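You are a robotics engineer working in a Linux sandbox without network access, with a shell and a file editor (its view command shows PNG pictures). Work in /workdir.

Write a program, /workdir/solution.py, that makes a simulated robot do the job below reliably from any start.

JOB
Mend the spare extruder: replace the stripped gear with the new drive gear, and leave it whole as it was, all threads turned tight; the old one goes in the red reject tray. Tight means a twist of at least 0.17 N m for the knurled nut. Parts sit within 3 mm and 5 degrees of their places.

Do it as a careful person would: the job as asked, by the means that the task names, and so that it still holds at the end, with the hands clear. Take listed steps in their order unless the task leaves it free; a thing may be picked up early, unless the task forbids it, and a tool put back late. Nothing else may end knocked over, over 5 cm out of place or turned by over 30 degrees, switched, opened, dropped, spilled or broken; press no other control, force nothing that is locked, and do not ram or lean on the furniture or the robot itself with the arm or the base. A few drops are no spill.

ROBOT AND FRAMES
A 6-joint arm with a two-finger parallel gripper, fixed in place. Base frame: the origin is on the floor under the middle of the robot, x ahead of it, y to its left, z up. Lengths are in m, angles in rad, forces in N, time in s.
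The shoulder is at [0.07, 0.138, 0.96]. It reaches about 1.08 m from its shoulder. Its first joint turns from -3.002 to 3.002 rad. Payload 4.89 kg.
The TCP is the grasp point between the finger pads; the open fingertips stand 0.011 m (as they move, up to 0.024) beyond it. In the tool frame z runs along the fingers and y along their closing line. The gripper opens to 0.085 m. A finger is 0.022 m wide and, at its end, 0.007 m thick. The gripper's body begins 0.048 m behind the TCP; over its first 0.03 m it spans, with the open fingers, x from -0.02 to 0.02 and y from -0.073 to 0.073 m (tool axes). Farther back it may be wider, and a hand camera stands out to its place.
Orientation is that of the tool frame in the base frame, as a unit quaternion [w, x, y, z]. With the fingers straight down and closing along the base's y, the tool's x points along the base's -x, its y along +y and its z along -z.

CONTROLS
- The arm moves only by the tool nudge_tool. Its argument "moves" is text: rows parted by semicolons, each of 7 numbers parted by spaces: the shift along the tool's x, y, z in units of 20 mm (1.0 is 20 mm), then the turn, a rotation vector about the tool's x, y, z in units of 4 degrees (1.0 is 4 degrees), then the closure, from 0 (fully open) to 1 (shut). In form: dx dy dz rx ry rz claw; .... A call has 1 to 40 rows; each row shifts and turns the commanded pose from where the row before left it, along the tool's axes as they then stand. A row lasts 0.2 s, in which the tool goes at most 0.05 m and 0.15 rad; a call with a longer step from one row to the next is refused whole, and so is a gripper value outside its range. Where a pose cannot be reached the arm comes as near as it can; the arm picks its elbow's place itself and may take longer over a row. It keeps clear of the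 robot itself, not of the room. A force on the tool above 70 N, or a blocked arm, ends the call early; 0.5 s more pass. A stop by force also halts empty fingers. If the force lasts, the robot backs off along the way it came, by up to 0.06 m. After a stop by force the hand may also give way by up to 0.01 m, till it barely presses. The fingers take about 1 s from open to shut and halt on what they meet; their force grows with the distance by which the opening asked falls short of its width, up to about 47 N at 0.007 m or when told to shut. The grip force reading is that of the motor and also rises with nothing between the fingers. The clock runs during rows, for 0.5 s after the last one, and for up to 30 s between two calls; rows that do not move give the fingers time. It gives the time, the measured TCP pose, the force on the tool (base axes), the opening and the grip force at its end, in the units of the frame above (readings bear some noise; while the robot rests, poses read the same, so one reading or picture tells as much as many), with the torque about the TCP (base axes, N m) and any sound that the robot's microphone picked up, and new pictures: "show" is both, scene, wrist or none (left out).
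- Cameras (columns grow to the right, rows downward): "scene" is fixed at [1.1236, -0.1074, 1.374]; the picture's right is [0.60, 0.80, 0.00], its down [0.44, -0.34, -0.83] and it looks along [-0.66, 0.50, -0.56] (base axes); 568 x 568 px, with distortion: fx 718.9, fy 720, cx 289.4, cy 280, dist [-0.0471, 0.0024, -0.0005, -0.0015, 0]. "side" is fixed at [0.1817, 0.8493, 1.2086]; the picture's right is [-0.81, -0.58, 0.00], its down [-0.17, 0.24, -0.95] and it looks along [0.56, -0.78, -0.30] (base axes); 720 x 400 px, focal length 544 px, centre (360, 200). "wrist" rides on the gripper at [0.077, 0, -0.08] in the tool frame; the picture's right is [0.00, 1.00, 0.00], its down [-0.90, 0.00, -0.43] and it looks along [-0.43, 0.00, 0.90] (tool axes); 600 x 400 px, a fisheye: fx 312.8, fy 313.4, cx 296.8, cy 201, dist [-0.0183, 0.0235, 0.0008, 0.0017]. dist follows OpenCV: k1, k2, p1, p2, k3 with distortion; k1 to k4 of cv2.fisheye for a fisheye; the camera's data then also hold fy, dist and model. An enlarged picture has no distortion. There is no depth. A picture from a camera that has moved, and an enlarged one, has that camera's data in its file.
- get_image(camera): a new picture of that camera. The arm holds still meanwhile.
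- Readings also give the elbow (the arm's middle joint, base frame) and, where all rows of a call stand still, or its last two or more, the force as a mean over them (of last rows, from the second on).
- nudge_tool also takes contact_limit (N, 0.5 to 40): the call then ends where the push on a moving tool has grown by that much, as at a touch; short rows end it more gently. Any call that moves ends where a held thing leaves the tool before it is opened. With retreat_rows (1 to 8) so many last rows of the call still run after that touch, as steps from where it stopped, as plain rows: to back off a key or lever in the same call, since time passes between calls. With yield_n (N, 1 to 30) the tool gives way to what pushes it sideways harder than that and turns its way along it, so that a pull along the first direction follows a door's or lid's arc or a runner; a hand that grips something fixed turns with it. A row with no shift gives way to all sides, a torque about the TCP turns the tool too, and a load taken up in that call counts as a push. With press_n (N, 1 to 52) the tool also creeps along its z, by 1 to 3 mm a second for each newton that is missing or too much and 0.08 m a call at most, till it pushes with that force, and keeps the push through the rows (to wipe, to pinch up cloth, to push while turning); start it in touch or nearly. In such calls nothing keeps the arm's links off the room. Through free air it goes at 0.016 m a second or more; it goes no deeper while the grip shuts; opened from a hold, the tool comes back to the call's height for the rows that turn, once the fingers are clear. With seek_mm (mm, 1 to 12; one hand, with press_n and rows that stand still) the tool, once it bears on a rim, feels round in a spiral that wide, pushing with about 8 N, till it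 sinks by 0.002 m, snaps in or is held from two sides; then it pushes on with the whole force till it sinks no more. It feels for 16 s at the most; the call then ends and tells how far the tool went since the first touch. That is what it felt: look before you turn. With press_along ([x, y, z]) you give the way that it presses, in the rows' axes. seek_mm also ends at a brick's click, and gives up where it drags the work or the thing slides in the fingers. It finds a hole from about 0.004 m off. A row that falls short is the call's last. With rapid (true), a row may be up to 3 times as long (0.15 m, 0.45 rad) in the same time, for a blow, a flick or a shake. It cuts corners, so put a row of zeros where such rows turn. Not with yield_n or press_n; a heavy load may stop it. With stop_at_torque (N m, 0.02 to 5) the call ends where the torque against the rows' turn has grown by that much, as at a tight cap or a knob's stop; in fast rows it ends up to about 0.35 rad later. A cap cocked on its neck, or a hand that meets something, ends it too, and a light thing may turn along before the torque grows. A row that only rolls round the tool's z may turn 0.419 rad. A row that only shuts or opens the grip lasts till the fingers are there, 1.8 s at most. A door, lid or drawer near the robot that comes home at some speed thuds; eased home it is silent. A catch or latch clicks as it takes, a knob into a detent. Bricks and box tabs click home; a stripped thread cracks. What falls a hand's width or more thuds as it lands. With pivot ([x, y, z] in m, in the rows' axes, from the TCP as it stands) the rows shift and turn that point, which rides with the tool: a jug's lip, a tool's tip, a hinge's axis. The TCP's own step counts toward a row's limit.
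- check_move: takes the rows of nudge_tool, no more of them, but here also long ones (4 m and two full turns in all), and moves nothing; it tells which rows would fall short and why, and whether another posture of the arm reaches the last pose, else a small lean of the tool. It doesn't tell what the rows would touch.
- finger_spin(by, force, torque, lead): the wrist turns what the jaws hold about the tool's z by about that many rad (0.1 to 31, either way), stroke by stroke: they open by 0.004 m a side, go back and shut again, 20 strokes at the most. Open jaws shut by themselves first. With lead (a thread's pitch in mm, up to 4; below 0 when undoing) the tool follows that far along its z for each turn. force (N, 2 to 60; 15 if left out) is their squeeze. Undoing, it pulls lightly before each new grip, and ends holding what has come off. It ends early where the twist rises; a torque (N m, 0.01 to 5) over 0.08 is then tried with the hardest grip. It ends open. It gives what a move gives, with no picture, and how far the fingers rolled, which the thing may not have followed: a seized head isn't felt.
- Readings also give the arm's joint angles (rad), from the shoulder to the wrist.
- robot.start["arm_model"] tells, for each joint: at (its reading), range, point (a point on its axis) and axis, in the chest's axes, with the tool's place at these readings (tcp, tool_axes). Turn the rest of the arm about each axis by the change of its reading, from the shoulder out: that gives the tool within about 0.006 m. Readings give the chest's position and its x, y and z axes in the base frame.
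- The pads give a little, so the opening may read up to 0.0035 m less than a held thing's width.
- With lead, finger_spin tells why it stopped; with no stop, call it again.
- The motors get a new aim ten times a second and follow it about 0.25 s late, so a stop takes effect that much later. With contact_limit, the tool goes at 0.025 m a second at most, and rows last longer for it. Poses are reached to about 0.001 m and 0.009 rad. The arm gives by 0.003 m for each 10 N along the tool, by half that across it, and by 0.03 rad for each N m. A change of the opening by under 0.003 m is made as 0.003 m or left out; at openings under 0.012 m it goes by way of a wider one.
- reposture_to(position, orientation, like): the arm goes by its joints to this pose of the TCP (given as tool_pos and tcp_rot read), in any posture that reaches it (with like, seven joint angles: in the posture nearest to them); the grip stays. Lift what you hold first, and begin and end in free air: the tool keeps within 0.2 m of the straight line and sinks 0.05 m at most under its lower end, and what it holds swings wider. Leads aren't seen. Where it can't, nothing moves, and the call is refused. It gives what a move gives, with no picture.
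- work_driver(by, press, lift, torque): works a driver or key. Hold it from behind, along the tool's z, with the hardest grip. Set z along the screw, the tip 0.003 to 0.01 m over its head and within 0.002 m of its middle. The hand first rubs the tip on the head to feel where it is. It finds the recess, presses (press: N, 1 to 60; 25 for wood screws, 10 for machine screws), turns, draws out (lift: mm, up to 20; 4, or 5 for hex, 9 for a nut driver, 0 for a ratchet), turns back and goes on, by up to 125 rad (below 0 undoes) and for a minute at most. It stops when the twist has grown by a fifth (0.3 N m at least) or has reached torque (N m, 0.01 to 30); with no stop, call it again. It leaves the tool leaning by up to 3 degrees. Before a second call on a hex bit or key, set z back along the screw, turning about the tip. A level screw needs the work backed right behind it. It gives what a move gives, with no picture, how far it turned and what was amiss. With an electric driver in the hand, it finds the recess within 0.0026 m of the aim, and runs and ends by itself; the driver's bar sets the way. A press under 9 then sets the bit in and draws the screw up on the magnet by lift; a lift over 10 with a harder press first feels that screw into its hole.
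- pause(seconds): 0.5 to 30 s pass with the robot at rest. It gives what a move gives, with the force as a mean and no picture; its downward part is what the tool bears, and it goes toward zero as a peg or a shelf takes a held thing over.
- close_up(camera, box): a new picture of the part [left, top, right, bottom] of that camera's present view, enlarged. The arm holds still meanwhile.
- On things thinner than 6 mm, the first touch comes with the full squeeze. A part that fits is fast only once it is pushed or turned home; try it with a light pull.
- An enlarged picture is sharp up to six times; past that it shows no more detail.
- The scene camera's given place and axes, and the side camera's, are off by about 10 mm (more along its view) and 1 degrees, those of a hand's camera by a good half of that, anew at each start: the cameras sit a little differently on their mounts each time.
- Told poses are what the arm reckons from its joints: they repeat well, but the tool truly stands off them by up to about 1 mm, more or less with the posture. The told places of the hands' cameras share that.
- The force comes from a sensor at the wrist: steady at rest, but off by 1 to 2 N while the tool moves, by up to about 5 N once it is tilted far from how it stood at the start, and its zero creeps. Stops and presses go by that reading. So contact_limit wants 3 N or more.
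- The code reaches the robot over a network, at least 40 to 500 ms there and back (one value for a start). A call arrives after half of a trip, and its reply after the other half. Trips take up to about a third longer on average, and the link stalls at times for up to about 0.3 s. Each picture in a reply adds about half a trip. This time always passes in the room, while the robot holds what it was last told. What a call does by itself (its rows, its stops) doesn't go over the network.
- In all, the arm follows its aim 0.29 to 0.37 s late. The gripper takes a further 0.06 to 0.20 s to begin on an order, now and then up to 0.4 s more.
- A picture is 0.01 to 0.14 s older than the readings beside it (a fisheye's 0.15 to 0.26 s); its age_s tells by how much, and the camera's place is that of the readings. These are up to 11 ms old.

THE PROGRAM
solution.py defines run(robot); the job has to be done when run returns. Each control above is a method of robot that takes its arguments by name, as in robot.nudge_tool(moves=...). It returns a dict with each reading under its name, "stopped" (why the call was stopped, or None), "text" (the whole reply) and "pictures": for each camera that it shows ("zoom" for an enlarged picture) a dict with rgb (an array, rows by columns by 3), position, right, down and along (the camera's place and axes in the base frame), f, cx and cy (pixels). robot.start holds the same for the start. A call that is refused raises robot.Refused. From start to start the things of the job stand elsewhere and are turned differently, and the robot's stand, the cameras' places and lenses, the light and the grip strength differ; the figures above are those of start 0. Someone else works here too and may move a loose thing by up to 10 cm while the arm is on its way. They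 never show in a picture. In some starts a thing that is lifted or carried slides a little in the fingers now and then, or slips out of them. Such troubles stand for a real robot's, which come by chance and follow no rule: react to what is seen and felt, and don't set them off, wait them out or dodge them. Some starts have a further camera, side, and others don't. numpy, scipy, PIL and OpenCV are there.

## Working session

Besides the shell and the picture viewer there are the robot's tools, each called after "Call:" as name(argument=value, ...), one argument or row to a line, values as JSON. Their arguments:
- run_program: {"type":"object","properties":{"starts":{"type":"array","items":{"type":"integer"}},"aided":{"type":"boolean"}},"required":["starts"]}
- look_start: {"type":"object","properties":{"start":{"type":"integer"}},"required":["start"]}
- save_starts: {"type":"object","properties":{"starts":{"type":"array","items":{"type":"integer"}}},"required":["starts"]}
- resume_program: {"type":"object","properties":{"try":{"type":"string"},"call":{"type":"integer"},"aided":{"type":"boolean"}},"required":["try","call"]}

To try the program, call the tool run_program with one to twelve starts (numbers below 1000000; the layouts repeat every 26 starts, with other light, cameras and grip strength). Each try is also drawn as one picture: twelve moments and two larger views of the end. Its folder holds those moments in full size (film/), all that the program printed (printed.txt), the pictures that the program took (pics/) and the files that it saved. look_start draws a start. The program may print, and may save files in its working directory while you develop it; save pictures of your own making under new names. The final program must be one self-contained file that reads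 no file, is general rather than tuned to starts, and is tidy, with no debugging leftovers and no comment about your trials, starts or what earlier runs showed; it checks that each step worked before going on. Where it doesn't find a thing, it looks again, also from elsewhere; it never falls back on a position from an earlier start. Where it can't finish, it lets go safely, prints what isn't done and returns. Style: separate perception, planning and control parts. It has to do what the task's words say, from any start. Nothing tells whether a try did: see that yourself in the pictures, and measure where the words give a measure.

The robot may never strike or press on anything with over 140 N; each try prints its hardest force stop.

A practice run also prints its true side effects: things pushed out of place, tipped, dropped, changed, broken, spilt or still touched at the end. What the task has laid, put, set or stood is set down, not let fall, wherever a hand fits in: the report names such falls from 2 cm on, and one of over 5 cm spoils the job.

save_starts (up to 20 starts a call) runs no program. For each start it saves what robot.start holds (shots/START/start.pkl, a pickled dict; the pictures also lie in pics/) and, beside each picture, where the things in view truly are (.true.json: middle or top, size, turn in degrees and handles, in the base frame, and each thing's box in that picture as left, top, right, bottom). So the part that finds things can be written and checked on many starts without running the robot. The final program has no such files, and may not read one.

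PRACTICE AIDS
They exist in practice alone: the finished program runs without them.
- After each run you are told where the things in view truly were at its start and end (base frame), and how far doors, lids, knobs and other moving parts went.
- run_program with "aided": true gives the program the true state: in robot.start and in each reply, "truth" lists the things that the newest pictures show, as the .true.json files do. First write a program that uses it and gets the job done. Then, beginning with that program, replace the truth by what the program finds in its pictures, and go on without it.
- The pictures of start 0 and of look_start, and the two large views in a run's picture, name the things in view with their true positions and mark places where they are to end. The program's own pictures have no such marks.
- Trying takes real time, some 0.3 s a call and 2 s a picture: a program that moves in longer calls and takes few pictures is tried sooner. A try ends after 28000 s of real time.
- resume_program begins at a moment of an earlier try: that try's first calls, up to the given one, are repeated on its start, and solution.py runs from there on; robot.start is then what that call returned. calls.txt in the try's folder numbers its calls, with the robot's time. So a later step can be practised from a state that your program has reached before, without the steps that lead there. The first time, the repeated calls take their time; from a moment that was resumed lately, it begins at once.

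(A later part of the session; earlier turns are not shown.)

```bash
cd /workdir && cat src/d_planning.py
```

```text
# ======================================================================================
# Planning
# ======================================================================================

DOWN = np.diag([-1.0, 1.0, -1.0])
ARM_AXIS = np.array([0.06, 0.0, 0.96])      # the first joint's axis, at the shoulder's height
ARM_LENGTH, ARM_OFFSET, WRIST_LENGTH, HAND_LENGTH = 0.817, 0.134, 0.1, 0.242
ROLL_RANGE = 167 * DEG
CLEARANCE, HOVER = 8 * MM, 30 * MM
JAW_PLAY = 10 * MM                          # how much wider than the part the fingers open
TOPPLING_TILT = 67 * DEG                    # a part that is let go with less tilt comes to rest upright


def bearing(point):
    """The first joint's angle when the wrist is over this point."""
    x, y, _ = point - ARM_AXIS
    return np.arctan2(y, x) - np.arcsin(min(ARM_OFFSET / np.hypot(x, y), 1))


def outward(point):
    return unit((point - ARM_AXIS) * [1, 1, 0])


@dataclass(frozen=True, eq=False)
class Aim:
    """A pose of the tool as place, yaw (counted as the wrist winds) and lean off the vertical."""
    p: np.ndarray
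    yaw: float
    lean: np.ndarray = field(default_factory=lambda: np.zeros(3))

    @staticmethod
    def of(pose):
        axis = np.cross(-UP, pose.R[:, 2])
        lean = unit(axis) * np.arctan2(norm(axis), -pose.R[2, 2])
        ahead = bearing(pose.p - HAND_LENGTH * pose.R[:, 2])
        return Aim(pose.p, ahead + wrap(Pose(rot(-lean) @ pose.R @ DOWN, pose.p).yaw - ahead), lean)

    def pose(self):
        return Pose(rot(self.lean) @ rot(UP * self.yaw) @ DOWN, self.p)

    def shifted(self, shift):
        return Aim(self.p + shift, self.yaw, self.lean)

    def turned(self, angle, about):
        """Turned about the vertical through a point."""
        turn = rot(UP * angle)
        return Aim(about + turn @ (self.p - about), self.yaw + angle, turn @ self.lean)

    def blend(self, other, t):
        return Aim(self.p + t * (other.p - self.p), self.yaw + t * (other.yaw - self.yaw),
                   self.lean + t * (other.lean - self.lean))

    def angle_to(self, other):
        return abs(other.yaw - self.yaw) + norm(other.lean - self.lean)

    def wrist(self):
        """The middles of the two wrist housings."""
        outer = self.p - HAND_LENGTH * self.pose.R[:, 2]
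        sideways = heading(bearing(outer) + np.pi / 2)
        return outer, outer + WRIST_LENGTH * unit(np.cross(sideways, self.pose.R[:, 2]))

    @property
    def slack(self):
        """How much farther the arm could stretch."""
        return ARM_LENGTH - np.sqrt(max(norm(self.wrist[1] - ARM_AXIS) ** 2 - ARM_OFFSET ** 2, 0))

    @property
    def reachable(self):
        winding = abs(self.yaw - bearing(self.wrist[0])) + 0.35 * norm(self.lean)
        return self.slack > 4 * MM and winding < ROLL_RANGE

    @property
    def reaches_with_play(self):
        return all(replace(self, yaw=self.yaw + turn * DEG).shifted(UP * 0.025).reachable for turn in (4, -4))

    def drawn_in(self):
        """Moved towards the robot as far as it takes to be within reach."""
        aim = self
        for _ in range(20):
            if aim.slack < 6 * MM:
                aim = aim.shifted(outward(aim.p) * (aim.slack - 8 * MM))
        return aim


def backed_off(aim, distance=HOVER):
    return aim.shifted(-aim.pose.R[:, 2] * distance)


@functools.lru_cache(maxsize=None)
def _hand_points(opening):
    half, tip = opening / 2, finger_reach(opening * MM) / MM
    outline = [*((11, half, tip - back) for back in (27, 18, 9, 0)),
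               (11, half + 7, tip), (11, half + 7.5, tip - 11), (11, half + 9, tip - 22),
               (13, half + 16, tip - 32), (14, half + 24, tip - 41),
               *np.linspace((14, half + 32, tip - 47), (16, min(64 + half / 5, 70), -62 - 0.3 * opening), 4)]
    fingers = [(x * reach, side * y, z) for reach, y, z in outline for x in (-1, -0.5, 0, 0.5, 1) for side in (1, -1)]
    body = [(*point, z) for z in (-80, -110, -140, -170, -200) for point in circle(48)[::5]]
    camera = grid([50, 78, 104], [-24, 0, 24], [-62, -95, -125])
    box = grid([-70], [-30, 0, 30], [-76, -105, -135])
    return np.vstack([fingers, grid([-20, 0, 20], [-20, 0, 20], [-46]), body, camera, box]) * MM


def hand_points(opening):
    """Points on the outside of the hand, in the tool's frame."""
    return _hand_points(round(opening / MM))


HOUSING = 0.065 * unit(grid(*[[-1, 0, 1]] * 3))


@dataclass
class Room:
    """All that the hand has to keep clear of."""
    bench: Bench
    parts: list
    snags: list = field(default_factory=list)       # poses of the tool in which it met something
    spoilt: list = field(default_factory=list)      # outlines of places where a part did not come down to the bench

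    @property
    def placed(self):
        return [part for part in self.parts if part.pose]

    def others(self, *parts):
        return [(other.shape, other.pose) for other in self.without(*parts).placed]

    def without(self, *parts):
        return replace(self, parts=[other for other in self.parts if other not in parts])

    def depth(self, points):
        """How deep each point lies in the bench or a known part; negative in free air."""
        depth = self.bench.z - points[:, 2]
        for part in self.placed:
            near = norm(points - part.middle) < part.shape.radius + 0.02
            if near.any():
                depth[near] = np.maximum(depth[near], part.shape.depth(part.pose.inv(points[near])))
        return depth

    def risk(self, aim, points, margin=CLEARANCE):
        """A cost for coming close to things with these points of the tool; infinite where the aim is impossible."""
        if not aim.reachable:
            return np.inf
        points = np.vstack([aim.pose(points), *(centre + HOUSING for centre in aim.wrist)])
        depth = self.depth(points).max()
        if depth > 0:
            return np.inf
        heights = self.bench.read(self.bench.heights, points)
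        clutter = np.clip(self.bench.z + heights + margin - points[:, 2], 0, 0.03)[heights > 0]
        snags = sum(norm(snag.p - aim.p) < 0.02 and snag.angle_to(aim) < 25 * DEG for snag in self.snags)
        return 10 * max(depth + margin, 0) + 5 * clutter.max(initial=0) + clutter.sum() + 0.2 * snags

    def floor(self, centre, radius, step):
        """Points on the bench, or on what stands on it, within a radius of a place."""
        points = centre + cube(radius, step, 0)
        points = points[norm(points - centre) <= np.where(self.bench.read(self.bench.extent, points), radius, step)]
        points[:, 2] = ground = self.bench.z + self.bench.read(self.bench.ground, points)
        for height in self.bench.z + np.arange(0.002, 0.1, 0.002):
            inside = self.depth(np.c_[points[:, :2], np.full(len(points), height)]) > 0
            points[inside, 2] = np.maximum(height + MM, ground[inside])
        return points


def cheapest(options, penalty, what):
    """The option with the least cost plus penalty; the penalties are worked out only as needed."""
    best, least = None, np.inf
    for cost, option in sorted(options, key=lambda entry: entry[0]):
        if cost >= least:
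            break
        cost += penalty(option)
        if cost < least:
            best, least = option, cost
    if best is None:
        raise Trouble(f"no way to {what}")
    return best


def plan_path(start, goal, points, room):
    """Waypoints of a short, low way that keeps the given points of the tool clear of things."""
    def legs(path):
        return zip([start, *path], path)

    def risk(path):
        total = 0
        for a, b in legs(path):
            count = int(max(norm(b.p - a.p) / 0.01, a.angle_to(b) / 0.15))
            total += sum(min(room.risk(a.blend(b, (i + 0.5) / count), points), 50) for i in range(count))
        return total

    paths = []
    rises = (0, 0.015, 0.035, 0.06, 0.1, 0.15, 0.22)
    for first, last in itertools.product(rises, rises):
        a, b = start.shifted(UP * first).drawn_in(), goal.shifted(UP * last).drawn_in()
        ends = ([a] if first else []), ([b] if last else []) + [goal]
        middle = a.blend(b, 0.5)
        paths += [ends[0] + via + ends[1] for via in ([], [middle.shifted(-0.12 * outward(middle.p))])]
    return cheapest([(sum(norm(b.p - a.p) for a, b in legs(path)), path) for path in paths], risk, "travel")


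def survey_aims(centre):
    """High poses from which the wide lens sees the bench around a point from several sides."""
    out = outward(centre)
    left, base = np.cross(UP, out), centre - 0.09 * out + UP * 0.29
    stations = ((-0.14, 85), (0.12, 85), (0.14, 0), (-0.12, 0), (-0.08, -85), (0.14, -85))
    return [Aim(base + left * side, bearing(centre) + turn * DEG).drawn_in() for side, turn in stations]


def plan_view(target, distance, yaw, points, room, unlike=None, blinds=()):
    """A pose that points the hand at a target, near the given yaw.

    It sees the target past the (shape, pose) blinds, and from another side than the pose `unlike` does."""
    around = target + np.c_[circle(10)[::5], np.zeros(8)] * MM
    swept = np.vstack([points + UP * ahead * MM for ahead in (5, 0, -15, -30)])

    def eye(aim):
        return aim.pose([0.077, 0, -0.08])

    def penalty(aim):
        hidden = sum(shape.hides(pose.inv(around), pose.inv(eye(aim))).mean() for shape, pose in blinds)
        return 0.4 * hidden + 2 * room.risk(aim, swept)

    options = []
    for lean, turn, back in itertools.product((0, 12, 25, 40), np.arange(-180, 181, 20) * DEG, (0, 0.025, 0.05, 0.1)):
        aim = backed_off(Aim(target, yaw + turn, np.cross(-UP, outward(target)) * lean * DEG), distance + back)
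        if unlike is None or unit(eye(aim) - target) @ unit(eye(unlike) - target) < np.cos(24 * DEG):
            options.append((0.05 * abs(turn) + 0.2 * lean * DEG + 2 * back, aim))
    return cheapest(options, penalty, "look at the place")


def release_play(tilt):
    """How much the fingers open to let go. A part that is left overturned must not topple off the lower finger."""
    return JAW_PLAY if abs(tilt) < TOPPLING_TILT else 3.5 * MM


def best_attitude(kind, hold, width):
    """How to tilt a held part to set it down as nearly upright as the hand allows.

    Gives the tilt that is left, the part's rotation, and how far it has to topple from the fingers."""
    axis = unit(hold.R[1] * [1, 1, 0]) if kind.round else EX
    tilts = np.array(sorted(range(-175, 181, 5), key=abs)) * DEG
    downs = np.outer(np.cos(tilts), -UP) + np.outer(np.sin(tilts), np.cross(axis, UP))
    foot = (kind.shape.skin @ downs.T).max(0)
    overturned = np.abs(tilts) >= TOPPLING_TILT
    reaches = [(hold.inv(hand_points(width + release_play(tilt))) @ downs.T).max(0) for tilt in (np.pi, 0)]
    fall = np.where(overturned, *reaches) - foot
    allowed = np.select([(tilts == 0) | kind.round, overturned], [-0.4 * MM, 0.9 * MM], 9 * MM)
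    possible = (fall < allowed) & (downs @ hold.R[2] > np.cos(68 * DEG))
    wrong = np.minimum(np.abs(tilts), np.pi - np.abs(tilts)) if kind.scrap else np.abs(tilts)
    best = np.argmin(np.where(possible, wrong + 0.1 * (tilts < 0), np.inf))
    return (wrong[best] if possible[best] else np.inf), rot(axis * tilts[best]), max(fall[best], 0) * ~overturned[best]


@dataclass(frozen=True, eq=False)
class Grasp:
    hold: Pose      # the part in the tool's frame
    width: float
    cost: float

    @property
    def opening(self):
        return self.width + JAW_PLAY


@functools.lru_cache(maxsize=None)
def grasps(kind):
    """All ways to take a part. Square and deep ones, and ones that set it upright, cost least."""
    found = []
    for jaw, side, swing in itertools.product(kind.jaws, (1, -1), np.arange(-180, 180, 10) * DEG):
        width, y = jaw.width * MM, side * unit(np.array(jaw.axis, float))
        z = rot(y * swing) @ (np.cross(y, EX) if y[2] else -UP)
        axes = np.array([np.cross(y, z), y, z])
        for across, deeper in itertools.product((0, 4, -4, 7, -7), (0, 3, 6, -2)):
            on_pad = np.array([across * MM, 0, finger_reach(width) - (jaw.depth + deeper) * MM])
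            hold = Pose(axes, on_pad - axes @ jaw.point * MM)
            if jaw.depth + deeper < 2 or kind.shape.depth(hold.inv(hand_points(width + MM))).max() > -0.2 * MM:
                continue
            cost = (best_attitude(kind, hold, width)[0] + 0.15 * np.arccos(abs(z[2])) + 0.01 * abs(across)
                    + 0.01 * abs(deeper) + 0.03 * (deeper < 0) + jaw.cost)
            turns = np.arange(0, 180, 15) * DEG if kind.round else [0]
            found += [Grasp(hold @ level(yaw=turn), width, cost) for turn in turns if np.isfinite(cost)]
    return found


def squared(part):
    """The part's pose; a round one's is spun so that its x axis is level."""
    if not part.kind.round:
        return part.pose
    z = part.pose.R[:, 2]
    x = unit(np.cross(UP, z)) if abs(z[2]) < 0.99 else unit(EX - z * z[0])
    return Pose(np.c_[x, np.cross(z, x), z], part.pose.p)


def plan_grasp(part, room, yaw, goal=None):
    """The best grasp for a part as it lies, with the tool's aim; if possible one that also serves at the goal."""
    pose, options = squared(part), []
    for grasp in grasps(part.kind):
        R = pose.R @ grasp.hold.R.T
        if R[2, 2] < -np.cos(62 * DEG):
            turn = abs(wrap(np.arctan2(-R[0, 1], R[1, 1]) - yaw))
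            cost = grasp.cost + 0.6 * max(part.misses.count(grasp.width) - 1, 0)
            options.append((cost + 0.1 * np.arccos(min(-R[2, 2], 1)) + 0.02 * turn, grasp))

    def risk(grasp):
        aim = Aim.of(pose @ grasp.hold.inv)
        total = room.risk(aim, np.vstack([hand_points(grasp.opening), hand_points(grasp.width + MM)]), 2 * MM)
        for distance in (HOVER, HOVER / 2):
            if np.isfinite(total):
                total += room.risk(backed_off(aim, distance), hand_points(grasp.opening), 2 * MM)
        if goal and not Aim.of(goal @ grasp.hold.inv).reaches_with_play:
            total += 0.3
        return total if aim.shifted(UP * 0.02).reachable else np.inf

    grasp = cheapest(options, risk, f"take the {part.name}")
    return grasp, Aim.of(pose @ grasp.hold.inv)


def plan_placing(part, hold, goals, rise, opening, room, yaw):
    """Of the (cost, pose) goals for a held part the best, with the tool's aim. A round part may be spun."""
    options = []
    for cost, goal in goals:
        aim = Aim.of(goal @ hold.inv)
        turns = yaw - aim.yaw + np.arange(-180, 180, 15) * DEG if part.kind.round else [0]
        for turn in turns:
            options.append((cost + 0.03 * abs(aim.yaw + turn - yaw), (aim, turn, goal(part.shape.middle))))

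    def spun(option):
        aim, turn, centre = option
        return Aim.of(aim.turned(turn, centre).pose)

    def risk(option):
        aim = spun(option)
        return sum(room.risk(aim.shifted(UP * height), hand_points(opening), 2 * MM) for height in (MM, rise))

    return spun(cheapest(options, risk, f"put the {part.name} down"))


def resting(part, attitude, point):
    """The pose in which a part with this attitude stands on a point."""
    skin = part.shape.skin @ attitude.T
    return Pose(attitude, point - (attitude @ part.shape.middle) * [1, 1, 0] - UP * skin[:, 2].min())


def free_space(room):
    """For each cell of the bench, the distance to the nearest thing or edge."""
    bare = room.bench.bare.copy()
    for part in room.placed:
        bare &= ~room.bench.under(part.pose(part.shape.skin), 0)
    return ndimage.distance_transform_edt(bare) * Bench.CELL


def plan_drag(part, room, yaw):
    """Where to put the shut fingers on a hemmed-in part, and the shift that draws it into the open."""
    skin, space, rest = part.pose(part.shape.skin), free_space(room.without(part)), room.without(part)
    shifts = [heading(turn) * length for turn in part.pose.yaw + np.arange(0, 360, 15) * DEG
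              for length in (0.02, 0.04, 0.06, 0.08, 0.11)]
    options = []
    for shift in shifts:
        rubbing = max(rest.depth(skin + t * shift + UP * MM).max() for t in np.linspace(0.2, 1, 9))
        cramped = np.maximum(0.04 - room.bench.read(space, skin + shift), 0)
        cost = norm(shift) + 40 * max(rubbing, 0) + 4 * cramped.max() + 8 * cramped.mean()
        for along, turn, lean in itertools.product((0,) if part.kind.round else (0, 0.025, -0.025),
                                                   np.arange(0, 360, 30) * DEG, (0, 20 * DEG)):
            spot = part.pose(part.shape.middle + EX * along)
            spot[2] = skin[norm((skin - spot)[:, :2]) < 0.025, 2].max() + 4 * MM
            aim = Aim(spot, part.pose.yaw + turn, np.cross(-UP, -unit(shift)) * lean)
            aim = Aim.of(backed_off(aim, finger_reach(0)).pose)
            options.append((cost + abs(along) + 0.2 * lean + 0.01 * abs(aim.yaw - yaw), (aim, shift)))

    def risk(option):
        aim, shift = option
        stations = (backed_off(aim), aim, aim.shifted(shift / 2), aim.shifted(shift))
        return sum(rest.risk(station.shifted(-UP * 4 * MM), hand_points(0), 2 * MM) for station in stations)

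    return cheapest(options, risk, f"get at the {part.name}")


def parking_goals(part, attitude, near, room, spared=()):
    """(Cost, pose) for bare places near a point, away from things, from the bench's edge and from spared outlines."""
    bench, space = room.bench, free_space(room)
    inland = ndimage.distance_transform_edt(bench.extent) * Bench.CELL
    shunned = sum((bench.under(outline, 0.03) for outline in (*spared, *room.spoilt)), np.zeros(space.shape))
    spots = bench.cells[::2, ::2][space[::2, ::2] > 0.024]
    spots = np.c_[spots, np.full(len(spots), bench.z)][norm(spots - near[:2]) < 0.45]
    slack = np.array([Aim(spot + UP * 0.075, 0).slack for spot in spots])
    spots, slack = spots[slack > 0.008], slack[slack > 0.008]
    goals = []
    for yaw in [0] if part.kind.round else np.arange(0, 360, 15) * DEG:
        pose = resting(part, rot(UP * yaw) @ attitude, np.zeros(3))
        footprints = spots[:, None] + pose(part.shape.skin)
        room_left, margin = bench.read(space, footprints).min(1), bench.read(inland, footprints).min(1)
        costs = (norm((spots - near)[:, :2]) + 140 * np.maximum(0.055 - room_left, 0) ** 2
                 + 2 * np.maximum(0.11 - margin, 0) + 3 * np.maximum(0.04 - slack, 0)
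                 + 0.3 * bench.read(shunned, footprints).max(1))
        fits = (room_left > 0.008) & (margin > 0.02)
        goals += [(cost, pose.shifted(spot)) for cost, spot in zip(costs[fits], spots[fits])]
    return sorted(goals, key=lambda entry: entry[0])[:150 if part.kind.round else 1000]


def parking_outline(part, near, room):
    """The ground that a part will want when it is laid aside."""
    grasp = min(grasps(part.kind), key=lambda grasp: grasp.cost)
    goals = parking_goals(part, np.eye(3), near, room)
    aim = plan_placing(part, grasp.hold, goals, HOVER, grasp.opening, room, bearing(near))
    return (aim.pose @ grasp.hold)(part.shape.skin)


def nut_aim(frame, stud, tips, yaw):
    """Straight over a stud, with the fingertips this far above the cover."""
    return Aim(frame(stud.p) + UP * (tips + finger_reach(NUT.jaws[0].width * MM)), yaw)


def across_yaw(frame, stud, low, high):
    """The yaw between two offsets from the arm's bearing at which the jaws close most nearly across the cover."""
    ahead = bearing(frame(stud.p))
    yaws = ahead + np.arange(low, high + 1e-6, DEG)
    return yaws[np.argmin(np.abs(wrap(yaws - frame.yaw, np.pi)) + 1e-3 * np.abs(yaws - ahead))]


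def plan_slide(frame, studs, riders, room):
    """The shortest slide over bare bench that brings both nuts well within reach."""
    def slack(shift):
        return min(nut_aim(frame.pose.shifted(shift), stud, 0.027, 0).slack for stud in studs)

    if slack(np.zeros(3)) > 8 * MM:
        return None
    inward = np.arctan2(*-outward(frame.pose.p)[1::-1])
    shifts = [heading(inward + turn) * length for turn in np.arange(-70, 71, 10) * DEG
              for length in np.arange(0.01, 0.15, 0.005)]
    options = [(norm(shift), shift) for shift in shifts if slack(shift) > 14 * MM]
    return cheapest(options, lambda shift: slide_risk(frame, shift, riders, room), "bring the extruder within reach")


def slide_risk(frame, shift, riders, room):
    """A cost for the share of the ground swept by the extruder that is not known to be bare."""
    bench, skin = room.bench, frame.pose(frame.shape.skin)
    swept = bench.under(np.vstack([skin, skin + shift]), 0.005) & ~bench.under(skin, 0.015)
    return 0.002 * np.sum(swept & (free_space(room.without(frame, *riders)) == 0))


def plan_handle(frame, shift, room, yaw):
    """Where to hold the closed extruder by its cover for a slide."""
    height = (COVER_SEAT - 4) * MM + finger_reach(28 * MM)
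    options = []
    for x, side, lean in itertools.product((0, 0.015, -0.015, 0.03, -0.03), (0, np.pi), (0, 10 * DEG)):
        aim = Aim.of(Aim(frame([x, 0, height]), frame.yaw + side, np.cross(-UP, outward(frame.p)) * lean).pose)
        options.append((3 * abs(x) + 2 * lean + 0.02 * abs(aim.yaw - yaw), aim))

    def risk(aim):
        stations = (aim, backed_off(aim), backed_off(aim).shifted(shift))
        return sum(room.risk(station, hand_points(0.042), 2 * MM) for station in stations)

    return cheapest(options, risk, "take hold of the extruder")


def half_turn(aim, axis, room):
    """How far to swing a gripped nut back, and then clockwise, to turn it on by half a turn or as near as may be."""
    points, angles = hand_points(NUT.jaws[0].width * MM), np.arange(0, 181, 5) * DEG

    def free(way):
        risks = [room.risk(aim.turned(way * angle, axis).shifted(UP * MM), points) for angle in angles[1:]]
        return angles[np.cumprod(np.isfinite(risks)).sum()]

    back = min(free(1), np.pi - free(-1))
    return back, back + free(-1)


def stroke_tips(height):
    """How far above the cover the fingertips go for a nut at this height: on its knurl, yet passing the cover's blocks."""
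    return np.clip(height + 6.5 * MM, 8.5 * MM, 11.5 * MM)
```

```bash
cd /workdir && cat src/e_control.py src/z_dev.py
```

```text
# ======================================================================================
# Control
# ======================================================================================

FULL_OPENING = 0.085
WARY_STRETCH, WARY_TURN = 0.03, 15 * DEG
BUMP, PRESSED = 6.0, 10.0       # N: a rise of the force on the way, and a force at rest, that mean a touch


class Hand:
    """Queues rows of motion, runs them, and keeps track of the commanded pose and of what is held."""

    def __init__(self, robot):
        self.robot, self.reading = robot, robot.start
        self.aim, self.claw, self.rows = self.measured, 0.0, []
        self.load = self.hold = None

    @property
    def measured(self):
        w, x, y, z = self.reading["tcp_rot"]
        return Aim.of(Pose(Rotation.from_quat([x, y, z, w]).as_matrix(), np.array(self.reading["tool_pos"])))

    @property
    def opening(self):
        return self.reading["gripper_width"]

    @property
    def points(self):
        """The outside of the hand and of its load, in the tool's frame."""
        if self.load:
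            return np.vstack([hand_points(self.opening), self.hold(self.load.shape.skin)])
        return hand_points(FULL_OPENING * (1 - self.claw))

    def _row(self, aim):
        step = self.aim.pose.inv @ aim.pose
        self.rows.append((self.aim, aim, [*step.p / 0.02, *rotvec(step.R) / (4 * DEG), self.claw]))
        self.aim = aim

    def to(self, goal, step=0.025, turn=0.14):
        start = self.aim
        count = int(np.ceil(max(norm(goal.p - start.p) / step, start.angle_to(goal) / turn, 1e-6)))
        for i in range(1, count + 1):
            self._row(start.blend(goal, i / count))
        return self

    def by(self, shift, step=0.025):
        return self.to(self.aim.shifted(shift), step)

    def roll(self, angle, turn=0.41):
        """Turn about the tool's own z; positive is anticlockwise from above."""
        return self.to(replace(self.aim, yaw=self.aim.yaw + angle), turn=turn)

    def swing(self, angle, about):
        """Turn about the vertical through a point."""
        count = int(np.ceil(abs(angle) / 0.14))
        for _ in range(count):
            self._row(self.aim.turned(angle / count, about))
        return self

    def jaws(self, opening):
        claw = float(np.clip(1 - opening / FULL_OPENING, 0, 1))
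        if claw != self.claw:
            self.claw = claw
            self._row(self.aim)
        return self

    def wait(self, rows=2):
        for _ in range(rows):
            self._row(self.aim)
        return self

    def run(self, **guards):
        """Run the queued rows. True if one of the guards (contact, torque) ended them."""
        rows, self.rows = self.rows, []
        for first in range(0, len(rows), 40):
            batch = rows[first:first + 40]
            moves = "; ".join(" ".join(f"{value:.5f}" for value in row) for _, _, row in batch)
            try:
                self.reading = self.robot.nudge_tool(moves=moves, **guards)
            except self.robot.Refused as refusal:
                self.aim = batch[0][0]
                raise Trouble(f"the robot refused a move: {refusal}") from refusal
            say('    run', len(batch), guards or '', self.reading['time_s'], self.reading['tool_pos'], 'e', np.round((self.measured.p - self.aim.p) / MM, 1), 'yaw %.1f' % (self.measured.yaw / DEG), 'F', self.reading['ft_force'], 'Tz', self.reading['torque'][2], 'w', self.opening, self.reading['finger_force'], self.reading['stopped'] or '', low=1)  #DEV
            if self.reading["stopped"]:
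                return self._stopped(self.reading["stopped"], batch, guards)
        return False

    def _stopped(self, why, batch, guards):
        self.aim = self.measured
        row = re.search(r"row (\d+)", why)
        if row and "on the row" in why:
            start, end, _ = batch[int(row.group(1)) - 1]
            line = end.p - start.p
            self.aim = start.blend(end, (self.measured.p - start.p) @ line / max(line @ line, 1e-12))
        if "left the tool" in why:
            raise Dropped(why)
        if not guards:
            raise Bumped(f"the arm was stopped: {why}")
        return True

    def follow(self, path, step):
        """Go through free air along the waypoints, feeling the way for the last stretch, and come to rest."""
        *way, goal = path
        for waypoint in way:
            self.to(waypoint, step).wait(1)
        stretches = max(norm(goal.p - self.aim.p) / WARY_STRETCH, norm(goal.lean - self.aim.lean) / WARY_TURN)
        if stretches > 1:
            self.to(goal.blend(self.aim, 1 / stretches), step)
        self.run()
        if norm(self.reading["ft_force"]) > PRESSED or self.to(goal, 5 * MM).wait().run(contact_limit=BUMP):
            self.aim = self.measured
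            raise Bumped("the hand met something on its way")
        reached = self.measured
        if norm(goal.p - reached.p) > 0.01 or goal.angle_to(reached) > 0.08:
            raise Bumped("the arm did not get where it was sent")
        if norm(goal.p - reached.p) > 0.7 * MM or goal.angle_to(reached) > 0.5 * DEG:
            self.aim = reached
            self.to(goal).wait().run()

    def feel(self, goal, force, step=MM):
        """Creep towards a pose; True if something is met on the way."""
        return self.to(goal, step).run(contact_limit=force)

    def twist(self, readings=1):
        """The torque about the vertical, as a mean over the last reading and further ones at rest."""
        values = [self.reading["torque"][2]]
        for _ in range(readings - 1):
            self.wait(1).run()
            values.append(self.reading["torque"][2])
        return np.mean(values)

    def ease(self):
        """Stop pressing down."""
        return self.by(UP * max(self.measured.p[2] - self.aim.p[2], 0))

    def lifts(self):
        """Whether a light pull lifts what the fingers hold; if not, the pull is eased again."""
        before = self.measured.p[2]
        self.ease().by(UP * 2.5 * MM).wait(3).run()
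        say('  pull: rose %.1f' % ((self.measured.p[2] - before) / MM), self.reading['ft_force'])  #DEV
        if self.measured.p[2] - before > 1.4 * MM:
            return True
        self.by(-UP * 2.5 * MM)
        return False

    def squeeze(self, width):
        """Shut the fingers and check that they halt on a thing of this width."""
        self.jaws(0).wait(1).run()
        if abs(self.opening - width) > 4 * MM:
            raise Trouble(f"the fingers closed to {self.opening / MM:.0f} mm instead of {width / MM:.0f} mm")


import pickle as _pickle, os as _os
_LOG = {'robot': None, 'views': [], 'truth': None, 'n': 0, 'calls': 0}
NAMES = {'extruder': 'spare extruder', 'reject tray': 'red reject tray', 'first knurled nut': 'knurled nut', 'second knurled nut': 'knurled nut'}
class Logged:
    def __init__(s, robot):
        s._r = robot; s.start = robot.start; s.Refused = robot.Refused; s.last = robot.start; _LOG['robot'] = s
    def __getattr__(s, name):
        def call(**k):
            o = getattr(s._r, name)(**k); _LOG['calls'] += 1
            if 'tool_pos' in o: s.last = o
            for l in o['text'].split('\n'):
                if 'heard' in l: say('  HEARD', [x for x in l.split('|') if 'heard' in x])
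            if o.get('pictures'):
                _LOG['truth'] = o.get('truth')
                for cam, p in o['pictures'].items():
                    _LOG['views'].append(dict(call=_LOG['calls'], cam=cam, pic={a: b for a, b in p.items() if a != 'rgb'}, tool={a: s.last[a] for a in ('tool_pos', 'tcp_rot', 'gripper_width')}, truth=o.get('truth')))
                _pickle.dump(_LOG['views'], open('views.pkl', 'wb'))
            return o
        return call
def say(*a, low=0, truth=None):
    r = _LOG['robot']; extra = ''
    if truth:
        part, pose, view, others = truth
        T = [t for t in _LOG['truth'] or [] if t['name'] == NAMES.get(part.name, part.name)]
        c = pose(part.shape.middle)
        if T:
            t = min(T, key=lambda t: norm(np.array(t.get('centre', t.get('top'))) - c))
            extra = 'true-seen %s tilt %s yaw %s' % (np.round((np.array(t.get('centre', t.get('top'))) - c) / MM, 1), t.get('tilt'), t.get('yaw'))
        im = np.ascontiguousarray(view.rgb).copy(); X, Tn = view.visible(part.shape, pose, others)
        if len(X) > 3:
            N, res, w = view.edges_near(X, Tn, 0.8 * MM)
            for u, rr, gg in zip(view.project(X), res, w): cv2.circle(im, tuple(int(k) for k in np.round(u * 16)), 20, (0, 255, 0) if abs(rr) < 0.3 * MM and gg > 0.4 else (255, 0, 255), -1, cv2.LINE_AA, 4)
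        cv2.putText(im, '%d %s %s' % (_LOG['calls'], a[0].strip(), a[-1]), (5, 22), 0, 0.7, (0, 0, 255), 2)
        cv2.imwrite('fit%03d.jpg' % _LOG['calls'], im[..., ::-1])
    with open('log.txt', 'a') as f: _print('[%d %s]' % (_LOG['calls'], r.last['time_s'] if r else ''), *a, extra, file=f)
import builtins as _b
_print = _b.print
def print(*a):
    _print('[%d]' % _LOG['calls'], *[str(x)[:150] for x in a], flush=True); say('PRINT', *a)

_run = Job.run
def _run_and_dump(self):
    try: _run(self)
    finally:
        if self.room: _pickle.dump(dict(mount=(self.camera.mount.R, self.camera.mount.p), poses={p.name: (p.pose.R, p.pose.p) for p in self.parts if p.pose}, bench=self.room.bench.__dict__), open('state.pkl', 'wb'))
Job.run = _run_and_dump
```

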